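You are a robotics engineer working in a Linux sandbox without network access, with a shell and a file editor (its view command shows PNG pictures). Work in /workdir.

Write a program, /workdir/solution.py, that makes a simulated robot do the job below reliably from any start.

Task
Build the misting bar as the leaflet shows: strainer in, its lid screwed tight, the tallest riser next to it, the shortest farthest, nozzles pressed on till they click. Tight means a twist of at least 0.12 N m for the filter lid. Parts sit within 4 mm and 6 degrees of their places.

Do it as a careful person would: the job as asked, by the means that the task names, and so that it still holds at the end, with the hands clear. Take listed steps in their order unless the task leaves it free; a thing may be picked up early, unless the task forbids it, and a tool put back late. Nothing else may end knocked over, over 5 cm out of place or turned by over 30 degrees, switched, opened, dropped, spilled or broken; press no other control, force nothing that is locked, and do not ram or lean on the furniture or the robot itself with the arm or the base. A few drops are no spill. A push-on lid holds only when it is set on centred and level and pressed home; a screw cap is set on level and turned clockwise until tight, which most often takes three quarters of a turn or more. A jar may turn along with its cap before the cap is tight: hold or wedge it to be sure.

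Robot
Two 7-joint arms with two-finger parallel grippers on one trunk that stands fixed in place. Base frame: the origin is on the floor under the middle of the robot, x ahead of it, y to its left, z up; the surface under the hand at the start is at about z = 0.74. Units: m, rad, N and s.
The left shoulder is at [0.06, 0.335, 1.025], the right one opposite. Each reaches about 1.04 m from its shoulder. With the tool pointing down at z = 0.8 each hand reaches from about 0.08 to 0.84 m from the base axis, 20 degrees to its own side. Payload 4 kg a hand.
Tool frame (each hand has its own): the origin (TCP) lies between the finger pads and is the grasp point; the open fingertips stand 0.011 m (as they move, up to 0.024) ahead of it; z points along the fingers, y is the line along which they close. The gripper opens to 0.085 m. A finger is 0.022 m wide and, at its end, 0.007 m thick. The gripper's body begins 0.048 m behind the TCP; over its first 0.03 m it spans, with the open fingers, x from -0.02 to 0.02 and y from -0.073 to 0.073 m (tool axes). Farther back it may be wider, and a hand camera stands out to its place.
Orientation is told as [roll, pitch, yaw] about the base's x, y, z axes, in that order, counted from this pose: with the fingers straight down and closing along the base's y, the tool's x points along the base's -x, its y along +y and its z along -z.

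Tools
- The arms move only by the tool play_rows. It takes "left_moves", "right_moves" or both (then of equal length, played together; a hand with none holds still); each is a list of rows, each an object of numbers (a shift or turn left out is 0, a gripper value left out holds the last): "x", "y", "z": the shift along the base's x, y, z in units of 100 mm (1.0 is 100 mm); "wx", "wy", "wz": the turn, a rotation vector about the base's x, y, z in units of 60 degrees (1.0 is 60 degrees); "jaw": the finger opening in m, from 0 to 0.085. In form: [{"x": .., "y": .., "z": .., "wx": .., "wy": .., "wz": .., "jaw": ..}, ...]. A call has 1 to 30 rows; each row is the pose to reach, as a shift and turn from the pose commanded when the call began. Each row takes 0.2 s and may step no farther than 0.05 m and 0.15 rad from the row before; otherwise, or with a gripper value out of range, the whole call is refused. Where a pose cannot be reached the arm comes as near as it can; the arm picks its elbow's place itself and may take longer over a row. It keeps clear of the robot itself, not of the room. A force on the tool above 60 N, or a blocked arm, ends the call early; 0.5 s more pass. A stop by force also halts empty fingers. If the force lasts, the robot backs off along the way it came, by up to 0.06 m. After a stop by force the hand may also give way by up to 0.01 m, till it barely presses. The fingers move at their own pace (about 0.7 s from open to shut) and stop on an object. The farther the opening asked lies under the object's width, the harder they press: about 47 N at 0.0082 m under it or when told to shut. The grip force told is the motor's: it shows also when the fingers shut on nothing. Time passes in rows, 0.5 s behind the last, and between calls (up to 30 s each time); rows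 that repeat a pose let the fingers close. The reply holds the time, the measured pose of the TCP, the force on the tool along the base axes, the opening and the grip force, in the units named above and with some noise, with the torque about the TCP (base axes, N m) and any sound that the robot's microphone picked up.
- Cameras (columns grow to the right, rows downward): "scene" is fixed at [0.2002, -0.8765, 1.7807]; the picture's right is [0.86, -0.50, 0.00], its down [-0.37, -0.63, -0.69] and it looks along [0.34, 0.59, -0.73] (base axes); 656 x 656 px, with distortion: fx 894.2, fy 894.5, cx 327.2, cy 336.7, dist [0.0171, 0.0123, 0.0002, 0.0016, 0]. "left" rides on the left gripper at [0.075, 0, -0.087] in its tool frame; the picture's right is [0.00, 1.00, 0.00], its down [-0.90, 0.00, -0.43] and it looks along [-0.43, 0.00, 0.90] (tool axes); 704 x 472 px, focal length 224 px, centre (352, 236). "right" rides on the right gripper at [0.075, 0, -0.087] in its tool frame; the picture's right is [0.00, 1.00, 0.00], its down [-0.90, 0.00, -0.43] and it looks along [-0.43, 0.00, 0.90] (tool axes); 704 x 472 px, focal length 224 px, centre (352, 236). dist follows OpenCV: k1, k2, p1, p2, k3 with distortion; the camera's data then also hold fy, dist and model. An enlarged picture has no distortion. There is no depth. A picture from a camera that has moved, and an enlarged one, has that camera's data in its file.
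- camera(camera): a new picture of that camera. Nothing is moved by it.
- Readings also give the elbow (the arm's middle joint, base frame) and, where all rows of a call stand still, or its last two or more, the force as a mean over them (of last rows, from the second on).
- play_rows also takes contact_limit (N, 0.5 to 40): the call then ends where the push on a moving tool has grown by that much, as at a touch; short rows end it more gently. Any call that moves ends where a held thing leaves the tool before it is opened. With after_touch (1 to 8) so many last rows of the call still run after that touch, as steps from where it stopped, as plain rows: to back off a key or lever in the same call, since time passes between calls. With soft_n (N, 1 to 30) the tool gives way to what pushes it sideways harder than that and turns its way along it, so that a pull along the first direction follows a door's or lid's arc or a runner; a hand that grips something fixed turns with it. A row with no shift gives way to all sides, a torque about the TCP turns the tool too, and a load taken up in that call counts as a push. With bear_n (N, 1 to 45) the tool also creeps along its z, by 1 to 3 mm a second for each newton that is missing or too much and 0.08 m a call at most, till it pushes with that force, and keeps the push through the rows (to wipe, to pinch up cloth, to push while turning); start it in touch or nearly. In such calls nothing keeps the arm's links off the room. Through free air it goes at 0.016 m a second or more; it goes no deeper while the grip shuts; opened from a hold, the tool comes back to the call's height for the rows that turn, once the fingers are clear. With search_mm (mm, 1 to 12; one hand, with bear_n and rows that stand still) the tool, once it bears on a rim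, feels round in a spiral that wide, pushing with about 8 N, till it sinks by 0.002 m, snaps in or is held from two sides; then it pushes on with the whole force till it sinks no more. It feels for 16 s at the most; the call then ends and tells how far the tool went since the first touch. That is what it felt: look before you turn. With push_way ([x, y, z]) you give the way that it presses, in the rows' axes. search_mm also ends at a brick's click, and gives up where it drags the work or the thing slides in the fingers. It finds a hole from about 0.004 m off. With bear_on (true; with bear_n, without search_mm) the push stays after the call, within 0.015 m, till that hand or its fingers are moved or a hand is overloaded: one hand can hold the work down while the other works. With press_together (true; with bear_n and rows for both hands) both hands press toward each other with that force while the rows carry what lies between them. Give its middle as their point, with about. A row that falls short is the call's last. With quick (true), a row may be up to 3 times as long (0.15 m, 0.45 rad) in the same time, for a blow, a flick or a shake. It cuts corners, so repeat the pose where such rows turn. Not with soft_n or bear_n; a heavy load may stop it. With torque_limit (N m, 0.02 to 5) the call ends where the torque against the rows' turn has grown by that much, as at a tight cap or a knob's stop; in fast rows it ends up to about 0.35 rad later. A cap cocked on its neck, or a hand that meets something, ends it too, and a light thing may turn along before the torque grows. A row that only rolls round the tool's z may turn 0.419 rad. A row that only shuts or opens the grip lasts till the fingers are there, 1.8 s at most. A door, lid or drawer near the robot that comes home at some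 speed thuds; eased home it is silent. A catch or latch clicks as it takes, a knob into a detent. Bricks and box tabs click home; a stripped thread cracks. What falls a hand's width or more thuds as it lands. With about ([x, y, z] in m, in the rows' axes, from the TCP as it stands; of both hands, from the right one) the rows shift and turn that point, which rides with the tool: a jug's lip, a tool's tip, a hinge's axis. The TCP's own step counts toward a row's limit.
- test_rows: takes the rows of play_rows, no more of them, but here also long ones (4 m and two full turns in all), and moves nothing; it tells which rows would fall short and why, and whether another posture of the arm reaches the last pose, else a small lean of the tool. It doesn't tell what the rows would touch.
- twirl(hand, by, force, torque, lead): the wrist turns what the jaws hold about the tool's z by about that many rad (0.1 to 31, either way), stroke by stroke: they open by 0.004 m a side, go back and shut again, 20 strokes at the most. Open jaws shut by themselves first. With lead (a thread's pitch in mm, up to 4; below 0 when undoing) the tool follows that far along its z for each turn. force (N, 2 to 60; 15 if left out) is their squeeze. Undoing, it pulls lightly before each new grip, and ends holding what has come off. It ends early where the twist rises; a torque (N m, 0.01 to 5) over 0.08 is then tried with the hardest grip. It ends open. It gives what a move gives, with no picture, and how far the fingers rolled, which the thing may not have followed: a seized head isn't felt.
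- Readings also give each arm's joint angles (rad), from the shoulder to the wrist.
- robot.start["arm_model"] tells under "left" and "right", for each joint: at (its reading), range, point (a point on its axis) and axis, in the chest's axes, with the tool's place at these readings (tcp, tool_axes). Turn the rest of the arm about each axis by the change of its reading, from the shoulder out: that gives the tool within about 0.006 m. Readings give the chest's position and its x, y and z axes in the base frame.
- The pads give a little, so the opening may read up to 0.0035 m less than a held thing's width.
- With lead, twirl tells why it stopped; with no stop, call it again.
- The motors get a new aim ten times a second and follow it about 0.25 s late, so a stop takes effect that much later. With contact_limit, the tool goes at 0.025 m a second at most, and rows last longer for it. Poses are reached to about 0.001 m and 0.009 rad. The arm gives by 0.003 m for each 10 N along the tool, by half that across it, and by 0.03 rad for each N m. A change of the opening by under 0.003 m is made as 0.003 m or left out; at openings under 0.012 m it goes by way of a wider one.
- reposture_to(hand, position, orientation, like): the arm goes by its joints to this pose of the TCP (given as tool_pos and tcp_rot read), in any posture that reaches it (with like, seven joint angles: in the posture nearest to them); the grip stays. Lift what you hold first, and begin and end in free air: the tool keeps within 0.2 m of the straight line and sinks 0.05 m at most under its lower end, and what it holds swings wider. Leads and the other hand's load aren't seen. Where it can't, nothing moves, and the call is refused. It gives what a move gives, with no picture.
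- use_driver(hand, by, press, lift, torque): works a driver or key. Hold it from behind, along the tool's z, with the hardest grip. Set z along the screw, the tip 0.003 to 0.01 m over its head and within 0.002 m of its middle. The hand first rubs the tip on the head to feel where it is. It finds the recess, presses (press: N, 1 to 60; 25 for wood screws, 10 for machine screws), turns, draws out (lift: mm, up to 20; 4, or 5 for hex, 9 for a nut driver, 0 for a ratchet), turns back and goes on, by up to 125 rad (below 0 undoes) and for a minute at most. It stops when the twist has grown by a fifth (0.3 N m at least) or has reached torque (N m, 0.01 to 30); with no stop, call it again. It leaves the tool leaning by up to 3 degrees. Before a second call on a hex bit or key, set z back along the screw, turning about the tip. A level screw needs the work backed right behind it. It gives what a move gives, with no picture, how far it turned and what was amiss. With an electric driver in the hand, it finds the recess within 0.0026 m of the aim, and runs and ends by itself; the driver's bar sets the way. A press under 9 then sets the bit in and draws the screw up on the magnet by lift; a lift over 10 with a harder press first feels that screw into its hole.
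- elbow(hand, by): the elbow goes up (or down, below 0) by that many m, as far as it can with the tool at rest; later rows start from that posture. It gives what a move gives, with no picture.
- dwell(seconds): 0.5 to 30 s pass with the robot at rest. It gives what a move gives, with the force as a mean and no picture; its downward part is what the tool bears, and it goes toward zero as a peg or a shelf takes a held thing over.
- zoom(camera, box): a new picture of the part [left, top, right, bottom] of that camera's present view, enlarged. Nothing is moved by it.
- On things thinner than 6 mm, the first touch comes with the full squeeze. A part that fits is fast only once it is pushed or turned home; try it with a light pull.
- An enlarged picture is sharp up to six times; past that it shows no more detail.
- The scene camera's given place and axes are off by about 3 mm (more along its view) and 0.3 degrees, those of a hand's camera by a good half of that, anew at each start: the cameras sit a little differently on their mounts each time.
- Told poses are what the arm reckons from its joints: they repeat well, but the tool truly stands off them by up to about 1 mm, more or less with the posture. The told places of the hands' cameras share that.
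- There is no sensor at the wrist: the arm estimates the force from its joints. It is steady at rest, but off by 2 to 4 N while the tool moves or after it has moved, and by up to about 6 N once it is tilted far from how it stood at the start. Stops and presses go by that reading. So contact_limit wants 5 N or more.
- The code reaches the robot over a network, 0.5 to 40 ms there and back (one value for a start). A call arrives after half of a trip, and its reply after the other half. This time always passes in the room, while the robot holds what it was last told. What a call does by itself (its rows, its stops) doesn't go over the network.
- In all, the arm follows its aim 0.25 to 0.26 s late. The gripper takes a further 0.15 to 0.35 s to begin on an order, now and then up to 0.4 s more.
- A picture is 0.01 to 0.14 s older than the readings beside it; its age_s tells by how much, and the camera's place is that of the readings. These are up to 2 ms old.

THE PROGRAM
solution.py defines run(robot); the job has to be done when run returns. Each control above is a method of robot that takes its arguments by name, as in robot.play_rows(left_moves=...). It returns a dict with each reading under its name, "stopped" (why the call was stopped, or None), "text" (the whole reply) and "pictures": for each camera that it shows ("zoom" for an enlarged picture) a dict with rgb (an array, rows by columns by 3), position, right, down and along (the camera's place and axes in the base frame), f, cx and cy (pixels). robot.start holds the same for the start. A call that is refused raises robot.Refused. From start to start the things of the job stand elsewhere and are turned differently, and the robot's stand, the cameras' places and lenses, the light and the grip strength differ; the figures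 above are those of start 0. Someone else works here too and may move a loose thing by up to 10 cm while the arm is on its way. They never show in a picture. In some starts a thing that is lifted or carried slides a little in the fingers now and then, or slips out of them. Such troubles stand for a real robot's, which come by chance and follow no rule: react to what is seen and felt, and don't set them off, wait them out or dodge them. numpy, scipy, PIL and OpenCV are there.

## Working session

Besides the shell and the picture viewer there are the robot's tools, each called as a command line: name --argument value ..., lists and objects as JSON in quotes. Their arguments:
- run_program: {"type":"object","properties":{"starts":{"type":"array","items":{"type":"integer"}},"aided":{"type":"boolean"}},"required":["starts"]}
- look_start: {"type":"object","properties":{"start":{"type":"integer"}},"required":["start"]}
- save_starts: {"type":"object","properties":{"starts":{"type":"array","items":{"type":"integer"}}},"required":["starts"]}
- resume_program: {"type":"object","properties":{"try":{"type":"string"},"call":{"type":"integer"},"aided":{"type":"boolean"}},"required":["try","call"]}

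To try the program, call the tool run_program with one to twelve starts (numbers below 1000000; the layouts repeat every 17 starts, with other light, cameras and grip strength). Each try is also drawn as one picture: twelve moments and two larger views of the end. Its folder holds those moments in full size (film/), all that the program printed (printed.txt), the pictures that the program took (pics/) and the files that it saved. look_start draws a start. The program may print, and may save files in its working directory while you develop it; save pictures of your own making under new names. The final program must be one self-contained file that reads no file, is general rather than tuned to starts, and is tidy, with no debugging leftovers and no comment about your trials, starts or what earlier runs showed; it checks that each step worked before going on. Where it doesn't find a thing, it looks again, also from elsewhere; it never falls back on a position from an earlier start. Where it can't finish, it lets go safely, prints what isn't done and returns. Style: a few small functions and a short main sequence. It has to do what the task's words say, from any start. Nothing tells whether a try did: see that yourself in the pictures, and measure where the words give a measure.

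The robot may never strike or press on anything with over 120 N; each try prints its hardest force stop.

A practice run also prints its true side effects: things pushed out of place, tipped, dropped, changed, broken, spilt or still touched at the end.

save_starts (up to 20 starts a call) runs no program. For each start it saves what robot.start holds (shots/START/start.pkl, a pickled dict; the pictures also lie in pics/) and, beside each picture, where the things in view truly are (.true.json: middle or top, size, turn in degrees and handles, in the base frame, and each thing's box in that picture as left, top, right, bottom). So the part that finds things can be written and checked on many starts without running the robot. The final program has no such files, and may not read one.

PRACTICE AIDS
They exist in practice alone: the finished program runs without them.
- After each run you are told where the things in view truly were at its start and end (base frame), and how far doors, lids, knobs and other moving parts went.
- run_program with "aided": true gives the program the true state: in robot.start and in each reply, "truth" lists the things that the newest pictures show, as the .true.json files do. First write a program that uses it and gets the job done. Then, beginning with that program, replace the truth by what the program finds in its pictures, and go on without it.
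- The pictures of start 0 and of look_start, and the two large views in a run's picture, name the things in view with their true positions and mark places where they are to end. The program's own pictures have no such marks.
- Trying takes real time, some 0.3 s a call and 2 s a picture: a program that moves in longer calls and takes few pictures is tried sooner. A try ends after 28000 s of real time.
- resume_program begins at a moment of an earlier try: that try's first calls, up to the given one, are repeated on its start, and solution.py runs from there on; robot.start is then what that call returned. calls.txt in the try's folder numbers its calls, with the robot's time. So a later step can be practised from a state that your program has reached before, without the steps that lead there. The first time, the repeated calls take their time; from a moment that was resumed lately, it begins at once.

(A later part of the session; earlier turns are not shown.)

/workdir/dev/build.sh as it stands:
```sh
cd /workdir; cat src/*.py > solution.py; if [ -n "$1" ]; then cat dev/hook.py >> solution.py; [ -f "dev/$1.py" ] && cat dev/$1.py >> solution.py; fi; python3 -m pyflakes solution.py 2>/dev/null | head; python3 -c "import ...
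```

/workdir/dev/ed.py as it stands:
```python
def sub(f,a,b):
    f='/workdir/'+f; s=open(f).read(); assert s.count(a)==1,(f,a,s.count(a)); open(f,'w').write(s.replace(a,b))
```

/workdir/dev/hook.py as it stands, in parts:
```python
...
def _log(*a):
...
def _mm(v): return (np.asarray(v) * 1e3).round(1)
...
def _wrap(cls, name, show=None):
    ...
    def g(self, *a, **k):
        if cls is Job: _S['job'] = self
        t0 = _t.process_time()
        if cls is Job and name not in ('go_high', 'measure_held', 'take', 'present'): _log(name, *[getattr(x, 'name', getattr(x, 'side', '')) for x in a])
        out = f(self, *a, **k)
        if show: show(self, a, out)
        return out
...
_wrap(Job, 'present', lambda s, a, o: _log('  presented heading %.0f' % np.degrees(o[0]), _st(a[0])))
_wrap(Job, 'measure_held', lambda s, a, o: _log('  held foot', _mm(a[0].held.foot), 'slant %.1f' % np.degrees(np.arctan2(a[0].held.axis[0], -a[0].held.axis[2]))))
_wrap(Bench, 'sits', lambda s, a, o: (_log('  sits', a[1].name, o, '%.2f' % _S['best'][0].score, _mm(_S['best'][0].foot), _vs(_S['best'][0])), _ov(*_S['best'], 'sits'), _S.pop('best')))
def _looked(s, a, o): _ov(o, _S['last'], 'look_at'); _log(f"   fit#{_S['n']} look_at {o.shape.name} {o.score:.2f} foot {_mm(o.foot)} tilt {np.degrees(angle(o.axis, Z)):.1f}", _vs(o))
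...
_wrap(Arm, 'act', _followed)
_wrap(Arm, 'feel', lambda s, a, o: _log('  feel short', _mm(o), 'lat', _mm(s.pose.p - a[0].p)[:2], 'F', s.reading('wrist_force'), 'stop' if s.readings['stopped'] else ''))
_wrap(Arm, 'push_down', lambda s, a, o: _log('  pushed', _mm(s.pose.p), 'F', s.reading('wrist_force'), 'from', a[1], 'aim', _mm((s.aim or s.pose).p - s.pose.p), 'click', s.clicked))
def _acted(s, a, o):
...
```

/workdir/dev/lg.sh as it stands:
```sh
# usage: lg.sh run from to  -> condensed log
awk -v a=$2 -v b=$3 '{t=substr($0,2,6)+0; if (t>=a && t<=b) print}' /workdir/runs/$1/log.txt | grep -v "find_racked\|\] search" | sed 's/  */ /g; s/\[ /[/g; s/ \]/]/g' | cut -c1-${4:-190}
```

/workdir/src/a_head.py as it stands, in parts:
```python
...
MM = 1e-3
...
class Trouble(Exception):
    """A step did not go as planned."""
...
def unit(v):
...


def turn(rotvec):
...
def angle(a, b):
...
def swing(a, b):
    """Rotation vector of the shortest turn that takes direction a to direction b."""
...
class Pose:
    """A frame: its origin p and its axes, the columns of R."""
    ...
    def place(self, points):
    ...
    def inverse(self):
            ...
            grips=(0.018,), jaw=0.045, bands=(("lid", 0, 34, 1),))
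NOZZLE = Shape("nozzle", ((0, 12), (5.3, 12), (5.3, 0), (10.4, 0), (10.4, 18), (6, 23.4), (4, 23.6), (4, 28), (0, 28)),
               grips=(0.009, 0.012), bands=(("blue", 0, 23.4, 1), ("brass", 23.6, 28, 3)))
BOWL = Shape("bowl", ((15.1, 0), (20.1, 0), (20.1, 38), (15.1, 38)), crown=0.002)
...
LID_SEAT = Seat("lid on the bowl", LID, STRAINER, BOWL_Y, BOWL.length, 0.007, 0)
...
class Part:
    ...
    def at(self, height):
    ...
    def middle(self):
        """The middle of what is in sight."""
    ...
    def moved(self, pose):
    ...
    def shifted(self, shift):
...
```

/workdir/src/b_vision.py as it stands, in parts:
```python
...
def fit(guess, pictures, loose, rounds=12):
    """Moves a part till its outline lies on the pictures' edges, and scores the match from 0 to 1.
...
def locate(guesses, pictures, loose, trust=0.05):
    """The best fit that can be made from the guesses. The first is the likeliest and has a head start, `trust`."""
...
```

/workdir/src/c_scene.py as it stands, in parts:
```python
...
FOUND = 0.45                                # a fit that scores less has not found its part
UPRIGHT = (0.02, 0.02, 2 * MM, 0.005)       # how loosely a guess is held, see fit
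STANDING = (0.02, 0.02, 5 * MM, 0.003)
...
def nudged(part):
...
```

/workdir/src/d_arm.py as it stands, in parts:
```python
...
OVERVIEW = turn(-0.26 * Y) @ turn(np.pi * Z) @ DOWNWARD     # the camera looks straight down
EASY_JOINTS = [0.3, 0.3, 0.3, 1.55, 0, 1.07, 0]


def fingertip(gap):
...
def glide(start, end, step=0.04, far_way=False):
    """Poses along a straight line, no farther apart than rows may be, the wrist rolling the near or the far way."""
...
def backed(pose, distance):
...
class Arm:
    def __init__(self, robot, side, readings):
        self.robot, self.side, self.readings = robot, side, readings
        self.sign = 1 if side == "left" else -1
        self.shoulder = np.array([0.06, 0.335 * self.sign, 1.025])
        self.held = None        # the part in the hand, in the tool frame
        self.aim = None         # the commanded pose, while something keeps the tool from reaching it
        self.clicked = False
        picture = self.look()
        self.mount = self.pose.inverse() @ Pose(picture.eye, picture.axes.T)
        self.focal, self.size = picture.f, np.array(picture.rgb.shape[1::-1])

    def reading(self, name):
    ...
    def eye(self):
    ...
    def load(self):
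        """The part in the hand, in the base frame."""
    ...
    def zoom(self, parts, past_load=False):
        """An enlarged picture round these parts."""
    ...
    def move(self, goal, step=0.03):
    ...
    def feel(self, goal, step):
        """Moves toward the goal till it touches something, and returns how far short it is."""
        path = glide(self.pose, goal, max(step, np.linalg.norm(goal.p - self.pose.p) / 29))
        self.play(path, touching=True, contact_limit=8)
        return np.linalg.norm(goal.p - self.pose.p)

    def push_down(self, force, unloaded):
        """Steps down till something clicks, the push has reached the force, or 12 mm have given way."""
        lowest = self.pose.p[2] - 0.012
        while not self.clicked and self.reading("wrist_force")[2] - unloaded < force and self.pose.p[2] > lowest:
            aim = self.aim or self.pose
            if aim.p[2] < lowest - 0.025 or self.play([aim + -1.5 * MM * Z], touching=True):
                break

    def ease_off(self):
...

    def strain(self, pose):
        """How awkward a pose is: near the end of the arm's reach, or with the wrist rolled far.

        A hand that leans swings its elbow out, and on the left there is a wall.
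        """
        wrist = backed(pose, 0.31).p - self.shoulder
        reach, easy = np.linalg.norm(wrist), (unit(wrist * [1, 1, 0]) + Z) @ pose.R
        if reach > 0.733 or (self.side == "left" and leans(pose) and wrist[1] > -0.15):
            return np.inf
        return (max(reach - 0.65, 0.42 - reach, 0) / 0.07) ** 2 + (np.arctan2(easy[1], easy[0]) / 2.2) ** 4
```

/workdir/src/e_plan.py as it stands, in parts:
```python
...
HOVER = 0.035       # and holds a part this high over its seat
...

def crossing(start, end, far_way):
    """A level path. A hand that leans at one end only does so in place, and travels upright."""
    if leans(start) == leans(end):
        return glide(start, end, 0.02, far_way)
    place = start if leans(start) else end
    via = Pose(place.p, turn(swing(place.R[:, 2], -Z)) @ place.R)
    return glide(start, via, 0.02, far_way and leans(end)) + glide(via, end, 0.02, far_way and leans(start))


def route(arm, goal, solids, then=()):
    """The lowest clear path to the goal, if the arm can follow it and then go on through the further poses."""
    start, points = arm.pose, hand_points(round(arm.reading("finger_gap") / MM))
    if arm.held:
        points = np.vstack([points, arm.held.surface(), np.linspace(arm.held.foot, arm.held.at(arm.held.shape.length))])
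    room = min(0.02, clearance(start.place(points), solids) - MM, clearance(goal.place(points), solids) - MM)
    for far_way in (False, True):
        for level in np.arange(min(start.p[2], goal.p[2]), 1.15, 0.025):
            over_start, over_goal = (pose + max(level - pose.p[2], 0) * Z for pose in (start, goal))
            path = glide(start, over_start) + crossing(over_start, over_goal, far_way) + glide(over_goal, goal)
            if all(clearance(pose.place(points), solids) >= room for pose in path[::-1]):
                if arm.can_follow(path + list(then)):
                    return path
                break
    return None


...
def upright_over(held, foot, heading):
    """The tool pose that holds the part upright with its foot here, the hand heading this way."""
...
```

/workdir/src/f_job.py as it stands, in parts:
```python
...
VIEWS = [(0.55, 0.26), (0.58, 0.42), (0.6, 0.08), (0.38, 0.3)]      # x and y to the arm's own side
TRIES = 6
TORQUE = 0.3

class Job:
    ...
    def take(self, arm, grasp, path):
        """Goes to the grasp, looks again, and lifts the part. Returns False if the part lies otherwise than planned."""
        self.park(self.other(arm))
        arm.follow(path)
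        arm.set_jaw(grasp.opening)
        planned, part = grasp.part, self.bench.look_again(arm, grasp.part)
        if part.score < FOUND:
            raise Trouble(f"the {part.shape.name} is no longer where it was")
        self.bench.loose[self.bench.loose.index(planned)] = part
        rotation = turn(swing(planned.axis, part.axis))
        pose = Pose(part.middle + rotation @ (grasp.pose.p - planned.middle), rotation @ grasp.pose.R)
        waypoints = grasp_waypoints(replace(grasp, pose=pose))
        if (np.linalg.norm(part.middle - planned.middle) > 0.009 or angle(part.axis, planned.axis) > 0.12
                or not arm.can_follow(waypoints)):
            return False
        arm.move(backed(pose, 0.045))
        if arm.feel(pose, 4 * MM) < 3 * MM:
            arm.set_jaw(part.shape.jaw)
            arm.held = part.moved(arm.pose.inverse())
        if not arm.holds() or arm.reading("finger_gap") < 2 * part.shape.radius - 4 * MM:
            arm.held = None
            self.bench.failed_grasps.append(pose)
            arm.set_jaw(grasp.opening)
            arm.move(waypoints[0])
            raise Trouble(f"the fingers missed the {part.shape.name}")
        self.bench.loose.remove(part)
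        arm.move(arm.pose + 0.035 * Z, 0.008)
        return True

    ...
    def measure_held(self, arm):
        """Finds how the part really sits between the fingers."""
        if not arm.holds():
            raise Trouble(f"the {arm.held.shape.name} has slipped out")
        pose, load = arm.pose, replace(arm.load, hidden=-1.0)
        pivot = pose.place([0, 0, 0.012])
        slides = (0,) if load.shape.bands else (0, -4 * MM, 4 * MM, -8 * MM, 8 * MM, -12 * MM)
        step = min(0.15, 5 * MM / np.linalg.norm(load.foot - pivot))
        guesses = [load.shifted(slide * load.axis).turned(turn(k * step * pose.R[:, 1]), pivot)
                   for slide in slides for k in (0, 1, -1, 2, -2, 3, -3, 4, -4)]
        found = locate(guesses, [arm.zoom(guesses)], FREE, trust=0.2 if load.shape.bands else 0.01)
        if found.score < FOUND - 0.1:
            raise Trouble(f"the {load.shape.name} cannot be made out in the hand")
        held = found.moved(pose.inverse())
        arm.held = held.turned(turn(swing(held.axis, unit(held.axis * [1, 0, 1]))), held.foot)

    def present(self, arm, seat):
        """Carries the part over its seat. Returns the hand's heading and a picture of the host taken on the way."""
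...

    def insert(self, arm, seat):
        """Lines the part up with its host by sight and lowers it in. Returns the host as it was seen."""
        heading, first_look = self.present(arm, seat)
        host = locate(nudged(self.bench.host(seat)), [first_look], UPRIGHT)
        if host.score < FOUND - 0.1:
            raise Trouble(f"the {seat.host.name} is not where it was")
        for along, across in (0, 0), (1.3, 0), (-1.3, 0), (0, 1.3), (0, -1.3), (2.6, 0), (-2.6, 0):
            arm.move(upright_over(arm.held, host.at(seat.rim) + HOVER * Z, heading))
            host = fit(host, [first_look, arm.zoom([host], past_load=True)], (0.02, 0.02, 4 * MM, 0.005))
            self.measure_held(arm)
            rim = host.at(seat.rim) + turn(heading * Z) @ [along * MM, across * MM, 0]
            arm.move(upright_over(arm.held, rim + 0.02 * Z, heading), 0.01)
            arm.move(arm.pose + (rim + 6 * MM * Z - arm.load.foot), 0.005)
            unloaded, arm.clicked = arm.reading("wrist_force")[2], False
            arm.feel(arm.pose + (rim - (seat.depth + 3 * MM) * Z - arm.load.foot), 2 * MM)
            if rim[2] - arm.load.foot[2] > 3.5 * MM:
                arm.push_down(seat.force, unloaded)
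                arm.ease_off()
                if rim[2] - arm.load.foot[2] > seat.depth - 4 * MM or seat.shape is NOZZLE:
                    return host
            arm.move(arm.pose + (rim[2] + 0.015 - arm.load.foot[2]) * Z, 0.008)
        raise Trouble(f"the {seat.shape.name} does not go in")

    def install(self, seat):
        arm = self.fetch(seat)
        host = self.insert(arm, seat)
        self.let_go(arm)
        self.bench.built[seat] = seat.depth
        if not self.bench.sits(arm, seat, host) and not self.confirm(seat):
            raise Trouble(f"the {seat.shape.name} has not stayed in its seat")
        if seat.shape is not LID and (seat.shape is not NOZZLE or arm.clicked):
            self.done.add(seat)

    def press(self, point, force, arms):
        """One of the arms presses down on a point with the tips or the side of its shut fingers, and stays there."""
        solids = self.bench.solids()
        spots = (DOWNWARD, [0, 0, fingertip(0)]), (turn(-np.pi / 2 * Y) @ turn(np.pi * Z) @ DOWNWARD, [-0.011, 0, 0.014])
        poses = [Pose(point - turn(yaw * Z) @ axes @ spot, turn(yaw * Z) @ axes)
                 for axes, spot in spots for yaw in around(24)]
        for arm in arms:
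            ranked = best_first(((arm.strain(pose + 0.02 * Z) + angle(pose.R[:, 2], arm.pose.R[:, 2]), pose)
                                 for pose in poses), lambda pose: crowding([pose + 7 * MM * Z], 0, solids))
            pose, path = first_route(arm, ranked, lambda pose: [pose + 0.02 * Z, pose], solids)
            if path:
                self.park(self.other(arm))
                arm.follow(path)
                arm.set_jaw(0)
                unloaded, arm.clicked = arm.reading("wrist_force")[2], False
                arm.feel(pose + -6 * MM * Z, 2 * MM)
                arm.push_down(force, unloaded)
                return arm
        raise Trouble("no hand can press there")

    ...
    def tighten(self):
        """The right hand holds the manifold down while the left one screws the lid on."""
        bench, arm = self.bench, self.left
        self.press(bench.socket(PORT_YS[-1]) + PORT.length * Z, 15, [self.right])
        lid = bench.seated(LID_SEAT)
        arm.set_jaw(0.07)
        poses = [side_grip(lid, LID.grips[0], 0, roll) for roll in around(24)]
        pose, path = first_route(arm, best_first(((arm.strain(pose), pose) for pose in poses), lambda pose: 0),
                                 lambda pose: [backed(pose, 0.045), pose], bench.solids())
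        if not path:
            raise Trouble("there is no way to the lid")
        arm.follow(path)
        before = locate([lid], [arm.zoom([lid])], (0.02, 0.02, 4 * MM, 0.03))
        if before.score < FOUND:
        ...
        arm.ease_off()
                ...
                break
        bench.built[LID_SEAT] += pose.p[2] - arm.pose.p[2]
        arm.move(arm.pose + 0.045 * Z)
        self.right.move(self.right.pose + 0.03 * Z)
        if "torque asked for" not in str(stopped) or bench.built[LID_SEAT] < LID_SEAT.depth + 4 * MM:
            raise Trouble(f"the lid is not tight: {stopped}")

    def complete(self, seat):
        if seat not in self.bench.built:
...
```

```bash
cd /workdir; python3 - <<'E'
import sys; sys.path.insert(0,'dev')
from ed import sub
sub('src/a_head.py','''((0, 12), (5.3, 12), (5.3, 0), (10.4, 0), (10.4, 18), (6, 23.4), (4, 23.6), (4, 28), (0, 28)),
               grips=(0.009, 0.012), bands=(("blue", 0, 23.4, 1), ("brass", 23.6, 28, 3)))''','''((0, 12), (5.3, 12), (5.3, 0), (9.95, 0), (9.95, 17.9), (5.8, 23), (4.1, 23.1), (4.1, 26.9),
                          (0, 28)), grips=(0.009, 0.012), bands=(("blue", 0, 23, 1), ("brass", 23.1, 28, 3)))''')
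sub('src/d_arm.py','''        self.clicked = False
''','''        self.range_factor = 1   # the held part's distance from the camera as felt, over that as seen
        self.unloaded = 0       # the upward force that is read with nothing touched
        self.clicked = False
''')
sub('src/d_arm.py','''        path = glide(self.pose, goal, max(step, np.linalg.norm(goal.p - self.pose.p) / 29))
''','''        path = glide(self.pose, goal, max(step, np.linalg.norm(goal.p - self.pose.p) / 29))
        self.unloaded, self.clicked = self.reading("wrist_force")[2], False
''')
sub('src/d_arm.py','def push_down(self, force, unloaded):','def push_down(self, force):')
sub('src/d_arm.py','[2] - unloaded < force','[2] - self.unloaded < force')
sub('src/d_arm.py','aim + -1.5 * MM * Z','aim + -2 * MM * Z')
sub('src/d_arm.py','''    def strain(self, pose):''','''    def within_reach(self, pose):
        """The pose, drawn toward the shoulder on its level as far as the arm's length asks."""
        x, y, z = backed(pose, WRIST).p - self.shoulder
        excess = np.hypot(x, y) - np.sqrt(max((REACH - 0.008) ** 2 - z ** 2, 0.01))
        return pose + -max(excess, 0) * unit(np.array([x, y, 0]))

    def strain(self, pose):''')
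sub('src/d_arm.py','wrist = backed(pose, 0.31).p','wrist = backed(pose, WRIST).p')
sub('src/d_arm.py','reach > 0.733 or','reach > REACH or')
sub('src/d_arm.py','''EASY_JOINTS = [0.3, 0.3, 0.3, 1.55, 0, 1.07, 0]
''','''EASY_JOINTS = [0.3, 0.3, 0.3, 1.55, 0, 1.07, 0]
WRIST, REACH = 0.31, 0.733      # from the TCP to the wrist, and at most from there to the shoulder
''')
sub('src/e_plan.py','def crossing(start, end, far_way):','def crossing(arm, start, end, far_way):')
sub('src/e_plan.py','via = Pose(place.p, turn(swing(place.R[:, 2], -Z)) @ place.R)','via = arm.within_reach(Pose(place.p, turn(swing(place.R[:, 2], -Z)) @ place.R))')
sub('src/e_plan.py','''    for far_way in (False, True):
        for level in np.arange(min(start.p[2], goal.p[2]), 1.15, 0.025):
            over_start, over_goal = (pose + max(level - pose.p[2], 0) * Z for pose in (start, goal))
            path = glide(start, over_start) + crossing(over_start, over_goal, far_way) + glide(over_goal, goal)
''','''    farther = max(start, goal, key=lambda pose: pose.p[0])
    for aside, far_way in product((0, 0.2 * arm.sign)[:1 + (farther.p[0] > 0.7)], (False, True)):
        for level in np.arange(min(start.p[2], goal.p[2]), 1.15, 0.025):
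            over_start, over_goal = (arm.within_reach(pose + [0, aside * (pose is farther), max(level - pose.p[2], 0)])
                                     for pose in (start, goal))
            path = glide(start, over_start) + crossing(arm, over_start, over_goal, far_way) + glide(over_goal, goal)
''')
sub('src/f_job.py','''            arm.held = part.moved(arm.pose.inverse())
''','''            arm.held, arm.range_factor = part.moved(arm.pose.inverse()), 1
''')
sub('src/f_job.py','''        held = found.moved(pose.inverse())
''','''        held = found.shifted((arm.range_factor - 1) * (found.foot - arm.eye)).moved(pose.inverse())
''')
s=open('src/f_job.py').read()
i,j=s.index('    def insert(self, arm, seat):'),s.index('    def install(')
s=s[:i]+'''    def lower(self, arm, seat, point, heading):
        """Lowers the part's foot through a point till it touches, and returns how far past the point that is."""
        arm.move(upright_over(arm.held, point + 0.02 * Z, heading), 0.01)
        arm.move(arm.pose + (point + 6 * MM * Z - arm.load.foot), 0.005)
        arm.feel(arm.pose + (point - (seat.depth + 3 * MM) * Z - arm.load.foot), 2 * MM)
        arm.push_down(4)
        return point[2] - arm.load.foot[2]

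    def gauge(self, arm, seat, rim, heading):
        """Rests the part's wall lightly on its host, which tells how far from the camera it really is."""
        depth = self.lower(arm, seat, rim + 5 * MM * turn(heading * Z) @ X, heading)
        if abs(depth) < 4 * MM:
            arm.range_factor *= (arm.eye[2] - rim[2]) / (arm.eye[2] - arm.load.foot[2])

    def push_in(self, arm, seat, rim):
        """Pushes a part home that has entered its seat, and tells whether it may be let go."""
        arm.push_down(seat.force)
        arm.ease_off()
        if seat.shape is not NOZZLE:
            return rim[2] - arm.load.foot[2] > seat.depth - 4 * MM
        if not arm.clicked:
            self.measure_held(arm)
        return angle(arm.load.axis, Z) < 0.1

    def insert(self, arm, seat):
        """Lines the part up with its host by sight and lowers it in. Returns the host as it was seen."""
        heading, first_look = self.present(arm, seat)
        host = locate(nudged(self.bench.host(seat)), [first_look], UPRIGHT)
        if host.score < FOUND - 0.1:
            raise Trouble(f"the {seat.host.name} is not where it was")
        for offset in [None] * (seat.shape is NOZZLE) + OFFSETS:
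            arm.move(upright_over(arm.held, host.at(seat.rim) + HOVER * Z, heading))
            host = fit(host, [first_look, arm.zoom([host], past_load=True)], (0.02, 0.02, 4 * MM, 0.005))
            self.measure_held(arm)
            rim = host.at(seat.rim)
            if offset is None:
                self.gauge(arm, seat, rim, heading)
            elif (self.lower(arm, seat, rim + turn(heading * Z) @ offset, heading) > 3.2 * MM
                  and self.push_in(arm, seat, rim)):
                return host
            arm.move(arm.pose + (rim[2] + 0.015 - arm.load.foot[2]) * Z, 0.008)
        raise Trouble(f"the {seat.shape.name} does not go in")

'''+s[j:]
open('src/f_job.py','w').write(s)
sub('src/f_job.py','''TRIES = 6
''','''OFFSETS = [1.4 * MM * way for way in (0 * X, X, -X, Y, -Y, 2 * X, -2 * X)]       # tried in turn to get a part in
TRIES = 6
''')
sub('src/f_job.py','''                unloaded, arm.clicked = arm.reading("wrist_force")[2], False
                arm.feel(pose + -6 * MM * Z, 2 * MM)
                arm.push_down(force, unloaded)
''','''                arm.feel(pose + -6 * MM * Z, 2 * MM)
                arm.push_down(force)
''')
sub('src/f_job.py','''        bench.built[LID_SEAT] += pose.p[2] - arm.pose.p[2]
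        arm.move(arm.pose + 0.045 * Z)
        self.right.move(self.right.pose + 0.03 * Z)
''','''        arm.move(arm.pose + 0.045 * Z)
        self.right.move(self.right.pose + 0.03 * Z)
        guesses = [before.shifted(-sunk * MM * Z) for sunk in (8, 4, 0)]
        after = locate(guesses, [arm.zoom(guesses)], STANDING)
        bench.built[LID_SEAT] += before.middle[2] - after.middle[2]
''')
sub('src/f_job.py','before = locate([lid], [arm.zoom([lid])], (0.02, 0.02, 4 * MM, 0.03))','before = locate([lid], [arm.zoom([lid])], STANDING)')
sub('dev/hook.py',"""_wrap(Arm, 'push_down', lambda s, a, o: _log('  pushed', _mm(s.pose.p), 'F', s.reading('wrist_force'), 'from', a[1], 'aim', _mm((s.aim or s.pose).p - s.pose.p), 'click', s.clicked))""",
"""_wrap(Arm, 'push_down', lambda s, a, o: a[0] > 4 and _log('  pushed', _mm(s.pose.p), 'F', s.reading('wrist_force'), 'from', s.unloaded, 'aim', _mm((s.aim or s.pose).p - s.pose.p), 'click', s.clicked))
_wrap(Job, 'lower', lambda s, a, o: _log('  lowered depth', _mm(o), 'lat', _mm(a[0].load.foot - a[2])[:2], 'F', a[0].reading('wrist_force'), 'k %.3f' % a[0].range_factor))""")
sub('dev/hook.py',"'take', 'present')","'take', 'present', 'lower')")
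sub('dev/hook.py',"lambda s, a, o: _log('  feel short'","lambda s, a, o: _sys._getframe(2).f_code.co_name != 'lower' and _log('  feel short'")
sub('dev/hook.py',"""_wrap(Job, 'measure_held', lambda s, a, o: _log('  held foot', _mm(a[0].held.foot), 'slant %.1f' % np.degrees(np.arctan2(a[0].held.axis[0], -a[0].held.axis[2]))))
""","")
E
sh dev/build.sh dbg
```

```text
1345 solution.py
```

run_program --starts '[0,1,5,9]' --aided true

```text
start 0: the program ran to its end; ended at 550 s after 383 calls; force stops 0; side effects: none; picture: runs/022_start0/film.png
truly, at the start (base frame, m): strainer middle [0.568, 0.234, 0.778], turned -95.0 degrees; tall riser middle [0.63, -0.267, 0.827], turned -90.0 degrees; medium riser middle [0.69, -0.267, 0.812], turned -90.0 degrees; short riser middle [0.57, -0.267, 0.797], turned -90.0 degrees; filter lid middle [0.748, 0.211, 0.769], turned -97.0 degrees; mist nozzle middle [0.559, -0.342, 0.762], turned 116.0 degrees; mist nozzle middle [0.645, -0.319, 0.762], turned -79.0 degrees; mist nozzle middle [0.685, -0.408, 0.75], turned -82.0 degrees; mist manifold middle [0.63, -0.05, 0.789], turned -90.0 degrees; green potting board middle [0.62, -0.052, 0.76], turned -90.0 degrees
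truly, at the end (base frame, m): tall riser middle [0.631, -0.037, 0.86], turned -65.0 degrees; medium riser middle [0.631, -0.101, 0.845], turned -64.0 degrees; short riser middle [0.632, -0.166, 0.83], turned -69.0 degrees; filter lid middle [0.631, 0.044, 0.829], turned -115.0 degrees; mist nozzle middle [0.631, -0.101, 0.903], turned -67.0 degrees; mist nozzle middle [0.631, -0.037, 0.933], turned 158.0 degrees; mist nozzle middle [0.632, -0.166, 0.873], turned -115.0 degrees
The misting bar is built.

start 1: the program ran to its end; ended at 566 s after 394 calls; force stops 0; side effects: none; picture: runs/022_start1/film.png
truly, at the start (base frame, m): strainer middle [0.503, 0.223, 0.755], turned -95.0 degrees; tall riser middle [0.68, -0.217, 0.827], turned -90.0 degrees; medium riser middle [0.74, -0.217, 0.812], turned -90.0 degrees; short riser middle [0.62, -0.217, 0.797], turned -90.0 degrees; filter lid middle [0.728, 0.301, 0.769], turned 52.0 degrees; mist nozzle middle [0.584, -0.264, 0.762], turned 47.0 degrees; mist nozzle middle [0.686, -0.312, 0.762], turned 17.0 degrees; mist nozzle middle [0.728, -0.279, 0.762], turned 50.0 degrees; mist manifold middle [0.68, 0.0, 0.789], turned -90.0 degrees; green potting board middle [0.67, -0.002, 0.76], turned -90.0 degrees
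truly, at the end (base frame, m): tall riser middle [0.681, 0.014, 0.86], turned -72.0 degrees; medium riser middle [0.682, -0.051, 0.845], turned -82.0 degrees; short riser middle [0.682, -0.116, 0.83], turned -84.0 degrees; filter lid middle [0.681, 0.094, 0.829], turned 37.0 degrees; mist nozzle middle [0.682, -0.051, 0.903], turned -168.0 degrees; mist nozzle middle [0.681, 0.014, 0.933], turned -158.0 degrees; mist nozzle middle [0.682, -0.116, 0.873], turned -105.0 degrees
The misting bar is built.

start 5: the program ran to its end; ended at 559 s after 411 calls; force stops 0; side effects: none; picture: runs/022_start5/film.png
truly, at the start (base frame, m): strainer middle [0.564, 0.309, 0.778], turned -112.0 degrees; tall riser middle [0.63, -0.117, 0.827], turned -90.0 degrees; medium riser middle [0.69, -0.117, 0.812], turned -90.0 degrees; short riser middle [0.57, -0.117, 0.797], turned -90.0 degrees; filter lid middle [0.706, 0.332, 0.769], turned 46.0 degrees; mist nozzle middle [0.558, -0.216, 0.762], turned 141.0 degrees; mist nozzle middle [0.651, -0.171, 0.762], turned 29.0 degrees; mist nozzle middle [0.7, -0.192, 0.766], turned -90.0 degrees; mist manifold middle [0.63, 0.099, 0.789], turned -90.0 degrees; green potting board middle [0.62, 0.098, 0.76], turned -90.0 degrees
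truly, at the end (base frame, m): tall riser middle [0.631, 0.114, 0.86], turned -70.0 degrees; medium riser middle [0.631, 0.049, 0.845], turned -80.0 degrees; short riser middle [0.631, -0.016, 0.83], turned -86.0 degrees; filter lid middle [0.63, 0.194, 0.829], turned 37.0 degrees; mist nozzle middle [0.631, -0.016, 0.873], turned -110.0 degrees; mist nozzle middle [0.631, 0.114, 0.933], turned -146.0 degrees; mist nozzle middle [0.631, 0.049, 0.903], turned -74.0 degrees
The misting bar is built.

start 9: the program ran to its end; ended at 751 s after 537 calls; force stops 0; side effects: none; picture: runs/022_start9/film.png
truly, at the start (base frame, m): strainer middle [0.585, 0.156, 0.778], turned -29.0 degrees; tall riser middle [0.68, -0.217, 0.827], turned -90.0 degrees; medium riser middle [0.74, -0.217, 0.812], turned -90.0 degrees; short riser middle [0.62, -0.217, 0.797], turned -90.0 degrees; filter lid middle [0.705, 0.337, 0.767], turned 166.0 degrees; mist nozzle middle [0.56, -0.229, 0.763], turned 105.0 degrees; mist nozzle middle [0.69, -0.292, 0.766], turned -90.0 degrees; mist nozzle middle [0.771, -0.309, 0.763], turned -11.0 degrees; mist manifold middle [0.68, 0.0, 0.789], turned -90.0 degrees; green potting board middle [0.67, -0.002, 0.76], turned -90.0 degrees
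truly, at the end (base frame, m): tall riser middle [0.681, 0.014, 0.86], turned -69.0 degrees; medium riser middle [0.498, -0.099, 0.747], turned -33.0 degrees; short riser middle [0.681, -0.116, 0.83], turned -83.0 degrees; filter lid middle [0.681, 0.094, 0.829], turned 123.0 degrees; mist nozzle middle [0.681, 0.014, 0.933], turned 167.0 degrees; mist nozzle middle [0.784, -0.055, 0.763], turned 133.0 degrees; mist nozzle middle [0.51, -0.315, 0.754], turned -129.0 degrees
Trying again: the left arm stopped: stopped in row 6 (left hand): the held thing left the tool; the commanded pose is now the measured one
Trying again: the right arm fell short
Trying again: the right arm fell short
Trying again: the nozzle has not stayed in its seat
Trying again: the medium riser is not where it was
Trying again: the medium riser is not where it was
Trying again: the nozzle cannot be made out in the hand
Giving up: 6 tries have failed
Not done: nozzle on the medium riser, nozzle on the short riser
```

```bash
cd /workdir
sh dev/lg.sh 022_start9 0 800 170 | grep -v "look_at\|fit#.*insert" | awk 'NR>8' | head -120
```

```text
[58.0] feel short 0.7 lat [0.4 0.4] F [0.2 -0.5 0.5] 
[60.8] took True left p [580.9 156.9 851.4] q 0.41 0.64 0.14 1.67 -0.14 0.64 0.12 F [-0.4 0.1 -0.7] gap 28.8 gf 20.7 elb [292. 235. 1363.] opening 44.8 tool tilt 12 beta 
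[62.9] fit#13 measure_held strainer 0.80 foot [620.4 111.9 862.] tilt 1.7 err [-0.9 0.2 -0.] tilt 2
[62.9] presented heading 340 left p [617. 113.5 925.6] q 0.47 0.64 0.16 1.38 -0.11 0.92 0.05 F [-0.3 0. -0.1] gap 28.8 gf 20.6 elb [286. 221. 1363.]
[64.4] fit#16 measure_held strainer 0.77 foot [679.3 93.4 861.5] tilt 1.2 err [-0.9 -0.1 0.5] tilt 1
[73.9] lowered depth 13.8 lat [0.7 0.1] F [0.2 0.7 -1.1] k 1.000
[77.5] fit#18 measure_held strainer 0.78 foot [679.4 93.9 860.2] tilt 1.1 err [-0.7 -0.6 0.2] tilt 1
[86.9] lowered depth 13.8 lat [0.3 -0.3] F [0.3 1.2 -1.2] k 1.000
[91.5] fit#20 measure_held strainer 0.78 foot [677.6 94.2 859.7] tilt 1.1 err [-0.4 -0.3 0.7] tilt 1
[101.1] lowered depth 36.3 lat [1.3 0.1] F [2.1 0.1 5.3] k 1.000
[105.5] sits strainer in the bowl True 0.72 [679.3 93. 790.5] err [-0.7 -0.8 1.5] tilt 0
[105.5] install lid on the bowl
[124.2] feel short 0.9 lat [-0.1 -0.8] F [-0.3 -1.6 0.2] 
[127.8] took True left p [700.9 342.2 814.9] q -0.19 0.95 0.10 1.24 -0.68 0.98 0.27 F [1.8 -1.1 -0.1] gap 50.8 gf 24.7 elb [394. 400. 1270.] opening 66.6 tool tilt 28 bet
[131.4] fit#27 measure_held filter lid 0.52 foot [618.4 110.1 861.5] tilt 2.0 err [-2. 0. -1.7] tilt 1
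[131.4] presented heading 340 left p [617.6 112.5 894.7] q 0.53 0.68 0.27 1.42 -0.22 0.86 0.13 F [0.3 0. -1.] gap 50.8 gf 24.4 elb [292. 200. 1351.]
[132.8] fit#30 measure_held filter lid 0.59 foot [682.2 93. 864.9] tilt 2.5 err [-0.5 -0.8 0.7] tilt 2
[137.3] lowered depth 5.3 lat [0.1 -0.4] F [-2.1 2.2 6.] k 1.000
[141.0] sits lid on the bowl True 0.75 [679.2 93.1 823.7] err [-0.5 -0.8 2.5] tilt 0
[141.0] tighten
[141.0] press 
[159.2] feel short 5.1 lat [0.2 -0.1] F [0.3 -0.5 3.1] stop
[163.4] pushed [682.4 -120.5 835.6] F [-3.7 -2.9 18.6] from 1.3 aim [-0.2 -0.1 -12.] click False
[170.8] fit#32 tighten filter lid 0.55 foot [679.9 93.4 822.4] tilt 0.0 err [-0.1 -0.6 1.2] tilt 0
[174.3] feel short 0.7 lat [0.3 -0.6] F [-0.2 1.4 0.7] 
[242.9] act twirl None left p [679.1 95.4 848.] q 0.20 1.08 -0.49 0.81 0.44 1.34 2.67 F [1.5 1. -0.2] gap 74.0 gf 0.2 elb [423. 263. 1227.] 15.533 
[281.9] act twirl the twist at the wrist rose to the torque asked for left p [680.2 95.3 849.9] q 0.38 1.03 0.04 0.81 -0.02 1.31 0.02 F [0.5 0.4 -1.4] gap 74.8 gf 0.1 elb
[284.1] fit#33 tighten filter lid 0.53 foot [680.2 93.7 813.5] tilt 0.0 err [0.2 -0.3 1.3] tilt 0
[284.1] install tall riser in its port
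[303.4] fit#40 look_again tall riser 0.81 foot [682. -217.4 759.3] tilt 0.1 err [1. -1.4 3.3] tilt 0
[307.1] feel short 0.5 lat [0.4 0.2] F [0.8 -0.7 1.8] 
[310.1] took True right p [674.9 -217.8 925.3] q 0.29 0.58 0.16 1.57 -0.14 0.56 0.08 F [1.4 -0.6 0.9] gap 14.9 gf 41.5 elb [283. -270. 1376.] opening 30.7 tool tilt 25 be
[313.3] fit#41 measure_held tall riser 0.83 foot [627.8 -19.6 846.3] tilt 0.4 err [2.3 -0.8 3.3] tilt 0
[313.3] presented heading 30 right p [620.7 -22.8 976.6] q 0.55 0.55 0.09 1.43 -0.09 0.73 0.10 F [1.5 -1.4 1.8] gap 14.9 gf 41.4 elb [252. -220. 1382.]
[315.4] fit#44 measure_held tall riser 0.67 foot [684.2 14.2 850.6] tilt 1.0 err [1.7 0.2 2.6] tilt 0
[321.9] lowered depth 22.4 lat [0.6 0.9] F [-1. 1.4 6.6] k 1.000
[324.7] pushed [676.8 9.8 922.4] F [-3.7 0.3 15.9] from 2.1 aim [-0.6 -0.9 -12.1] click False
[328.2] sits tall riser in its port True 0.76 [683.5 14.4 792.4] err [2. 0.6 3.4] tilt 1
[328.2] install medium riser in its port
[341.9] fit#51 look_again medium riser 0.80 foot [742.2 -217.5 759.1] tilt 0.0 err [1.1 -1.5 3.1] tilt 0
[345.6] feel short 1.3 lat [-0.4 -0.7] F [0.1 -0.5 2.2] 
[348.6] took True right p [733.3 -219.5 893.8] q 0.25 0.74 0.15 1.38 -0.19 0.60 0.13 F [1.9 -1.1 -0.4] gap 14.9 gf 42.0 elb [336. -266. 1336.] opening 30.7 tool tilt 25 b
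[351.6] fit#52 measure_held medium riser 0.64 foot [623.3 -74.1 846.7] tilt 0.7 err [1.4 -0.7 1.7] tilt 1
[351.6] presented heading 20 right p [614.3 -77.1 947.4] q 0.57 0.52 0.19 1.60 -0.12 0.59 0.01 F [1.1 -0.8 1.5] gap 14.9 gf 41.4 elb [240. -221. 1389.]
[353.5] fit#55 measure_held medium riser 0.63 foot [684.2 -49.9 849.8] tilt 2.2 err [2. -0.7 1.7] tilt 1
[363.4] lowered depth 13.3 lat [-0.1 0.9] F [1.9 1.1 2.9] k 1.000
[369.8] pushed [675.1 -54.6 891.7] F [-1.6 0. 15.3] from 1.5 aim [0.5 -0.4 -9.9] click False
[373.5] sits medium riser in its port True 0.77 [682.3 -52.4 791.6] err [1.2 -1.4 2.6] tilt 0
[373.5] install short riser in its port
[385.9] fit#61 look_again short riser 0.82 foot [622.9 -217.5 759.2] tilt 0.1 err [1.8 -0.5 3.2] tilt 0
[389.7] feel short 0.6 lat [-0.5 0.1] F [0.4 0.2 2.5] 
[392.5] took True right p [618.1 -218.8 865.1] q 0.32 0.65 0.20 1.57 -0.18 0.72 0.12 F [0.4 0. 0.3] gap 14.9 gf 41.1 elb [306. -254. 1358.] opening 30.7 tool tilt 12 beta
[394.5] fit#62 measure_held short riser 0.56 foot [623.2 -138.4 848.8] tilt 5.4 err [5.7 1.1 4.7] tilt 1
[394.5] presented heading 20 right p [618.8 -139.4 918.2] q 0.41 0.63 0.15 1.42 -0.14 0.90 0.13 F [0.9 -1. 1.2] gap 14.9 gf 41.9 elb [291. -236. 1364.]
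[396.1] fit#65 measure_held short riser 0.60 foot [681. -117.4 842.5] tilt 2.9 err [6.1 0.5 -3.5] tilt 5
[405.3] lowered depth 16.5 lat [-0.3 0.5] F [-2. -0.9 7.4] k 1.000
[409.6] pushed [673. -119.6 871.1] F [-2.4 -1. 15.6] from 3.1 aim [-2.9 -1.1 -11.7] click False
[413.5] sits short riser in its port True 0.80 [683.1 -116.5 792.5] err [2.3 -0.7 3.5] tilt 0
[413.5] install nozzle on the tall riser
[430.5] feel short 1.4 lat [-0.8 -0.9] F [0.1 -0.7 2.6] 
[433.5] took True right p [556.1 -230.9 815.4] q 0.32 0.73 0.20 1.61 -0.16 0.83 0.04 F [-0.1 -0.7 0.5] gap 20.8 gf 41.9 elb [328. -246. 1339.] opening 35.8 tool tilt 0 be
[443.5] fit#71 measure_held nozzle 0.80 foot [585.4 96.3 968.4] tilt 5.0 err [-2.8 -1.8 2.4] tilt 5
[443.5] presented heading 10 right p [569.6 94.8 974.6] q 1.66 1.17 0.93 1.96 -0.99 -0.75 -0.27 F [2. -1.4 0.1] gap 20.8 gf 41.5 elb [32. 58. 1186.]
[445.4] fit#74 measure_held nozzle 0.81 foot [679.5 12.8 967.6] tilt 0.2 err [-2.5 -1.2 2.6] tilt 0
[451.1] lowered depth -0.9 lat [0.1 0.7] F [1.9 0.4 7.2] k 1.000
[453.0] fit#76 measure_held nozzle 0.81 foot [679.3 12.4 967.2] tilt 0.5 err [-2.8 -1.7 2.2] tilt 1
[459.4] lowered depth 7.2 lat [0.6 0.4] F [0.9 -2.2 7.2] k 1.010
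[463.6] act play_rows None right p [664.7 12.4 928.4] q 1.32 1.18 0.83 1.96 -0.62 -0.90 -0.52 F [2.1 -2.1 16.7] gap 20.8 gf 41.3 elb [166. 47. 1179.] : snap
[463.6] pushed [664.7 12.4 928.4] F [2.1 -2.1 16.7] from 1.6 aim [-1.4 -1.1 -9.9] click True
[467.4] sits nozzle on the tall riser True 0.78 [676.8 12.4 922.3] err [-4.6 -1.8 3.3] tilt 2
[467.4] install nozzle on the medium riser
[488.9] feel short 0.6 lat [-0.4 0.1] F [-0.1 -1.5 1.6] 
[492.0] took True right p [689.6 -293.1 823.1] q 0.17 0.83 0.21 1.36 -0.23 0.76 0.18 F [0.6 -1.5 0.7] gap 20.8 gf 41.6 elb [369. -283. 1307.] opening 35.8 tool tilt 12 be
[495.8] fit#81 measure_held nozzle 0.80 foot [622.6 -74.4 933.6] tilt 1.6 err [2.6 -0.8 4.6] tilt 2
[495.8] presented heading 20 right p [618.3 -75.1 965.2] q 0.55 0.64 0.20 1.24 -0.13 1.06 0.01 F [0.6 -1.6 0.4] gap 20.8 gf 41.3 elb [278. -204. 1362.]
[497.2] fit#84 measure_held nozzle 0.78 foot [683.2 -52.2 938.2] tilt 1.2 err [3.3 -0.4 4.2] tilt 2
[503.2] lowered depth -0.0 lat [-0.2 0.1] F [0.5 1.3 8.] k 1.000
[505.1] fit#86 measure_held nozzle 0.79 foot [684.3 -51.8 939.3] tilt 1.0 err [3.4 -1. 4.3] tilt 2
[512.1] lowered depth 2.3 lat [0.7 1.] F [1.9 -0.9 9.] k 1.000
[514.3] fit#88 measure_held nozzle 0.79 foot [683. -51.4 938.8] tilt 1.2 err [3.2 -0.6 4.8] tilt 2
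[516.5] >> Trying again: the right arm fell short
[516.5] set_down right
[520.6] act play_rows None right p [492.2 -144. 799.] q 0.34 0.62 -0.02 1.94 -0.16 0.41 0.58 F [0.4 -1.1 1.9] gap 20.8 gf 41.5 elb [293. -254. 1367.] : thud
[520.6] >> Trying again: the right arm fell short
[520.6] set_down right
[526.2] feel short 8.7 lat [-0.2 0.7] F [-0.2 -1.2 3.5] stop
[529.0] install nozzle on the medium riser
[547.1] feel short 2.7 lat [0.7 0.7] F [0.9 -1.9 7.1] 
[550.1] took True right p [493.6 -138.5 815.] q 0.63 0.59 0.23 1.94 -0.09 0.43 -0.38 F [1.2 -1.6 0.5] gap 20.4 gf 41.7 elb [254. -194. 1373.] opening 35.9 tool tilt 12 be
[553.4] fit#92 measure_held nozzle 0.77 foot [623. -73.2 933.1] tilt 0.5 err [3. -0.3 4.1] tilt 0
[553.4] presented heading 20 right p [620.2 -73.2 967.5] q 0.48 0.64 0.09 1.23 -0.06 1.07 -0.04 F [0.3 -0.9 2.2] gap 20.4 gf 41.3 elb [285. -218. 1362.]
[555.1] fit#95 measure_held nozzle 0.77 foot [679.5 -53. 938.7] tilt 0.3 err [3.5 0.1 4.7] tilt 0
[565.0] lowered depth 29.3 lat [-0.2 -0.8] F [0.1 0. 4.2] k 1.000
[567.6] fit#97 measure_held nozzle 0.78 foot [679.3 -52.5 942.6] tilt 0.7 err [3.2 -0.3 4.6] tilt 1
[577.0] lowered depth 26.7 lat [-0.2 -0.] F [1.1 1.4 3.4] k 1.000
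[582.0] pushed [675.2 -51.8 905.3] F [1.6 -1.2 2.6] from 2.2 aim [0.9 -0.4 -0.3] click False
[582.9] fit#98 measure_held nozzle 0.78 foot [677.6 -52. 871.4] tilt 0.7 err [3.6 -0.8 4.4] tilt 1
[585.8] sits nozzle on the medium riser False 0.21 [683.1 -53.3 899.7] err [2.2 -67.1 -19.3] tilt 1
[585.8] confirm nozzle on the medium riser
[590.9] sits nozzle on the medium riser False 0.28 [680.9 -47.5 888.9] err [-0.2 -61.6 -30.1] tilt 1
[599.8] sits nozzle on the medium riser False 0.26 [685.2 -52.4 888.9] err [4.1 -66.4 -30.1] tilt 1
[599.8] >> Trying again: the nozzle has not stayed in its seat
[599.8] install nozzle on the medium riser
[621.6] feel short 0.5 lat [-0.2 -0.4] F [0.5 -0.9 2.8] 
[624.6] took True right p [773.2 -313.1 815.1] q -0.01 1.12 -0.12 0.73 0.13 1.19 1.41 F [0.5 -0.6 0.3] gap 20.4 gf 41.7 elb [439. -339. 1208.] opening 35.7 tool tilt 6 be
[636.0] fit#105 measure_held nozzle 0.81 foot [599.5 47.3 936.2] tilt 0.6 err [-3.4 -0.5 2.2] tilt 1
[636.0] presented heading 0 right p [585.6 48.4 943.7] q 1.78 1.50 1.26 1.91 -1.19 -0.35 -0.39 F [2.4 -0.7 0.5] gap 20.4 gf 41.9 elb [-18. 83. 1050.]
[636.0] >> Trying again: the medium riser is not where it was
[636.0] set_down right
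[650.0] feel short 3.9 lat [0.4 -0.2] F [1.7 0.1 3.3] stop
[652.6] install nozzle on the medium riser
[669.0] feel short 0.7 lat [0.3 -0.2] F [0.5 -1.4 3.5] 
[672.0] took True right p [493.3 -319.8 810.] q 0.61 0.78 0.92 1.90 -0.81 0.89 0.74 F [0.2 0.4 1.1] gap 20.4 gf 41.5 elb [309. -164. 1321.] opening 35.9 tool tilt 0 beta 
[681.1] fit#110 measure_held nozzle 0.74 foot [605.4 47.1 935.7] tilt 2.1 err [-4. -0.6 2.7] tilt 1
[681.1] presented heading 0 right p [584.6 48.2 945.2] q 1.75 1.41 1.15 1.91 -1.26 -0.46 -0.26 F [3. -1.6 1.] gap 19.9 gf 41.7 elb [-4. 82. 1085.]
[681.1] >> Trying again: the medium riser is not where it was
[681.1] set_down right
[695.1] feel short 4.6 lat [-0.4 0.3] F [0.6 -0.8 1.5] stop
[697.7] install nozzle on the medium riser
[713.9] feel short 0.3 lat [0.3 0.2] F [0.8 -0.9 3.] 
```

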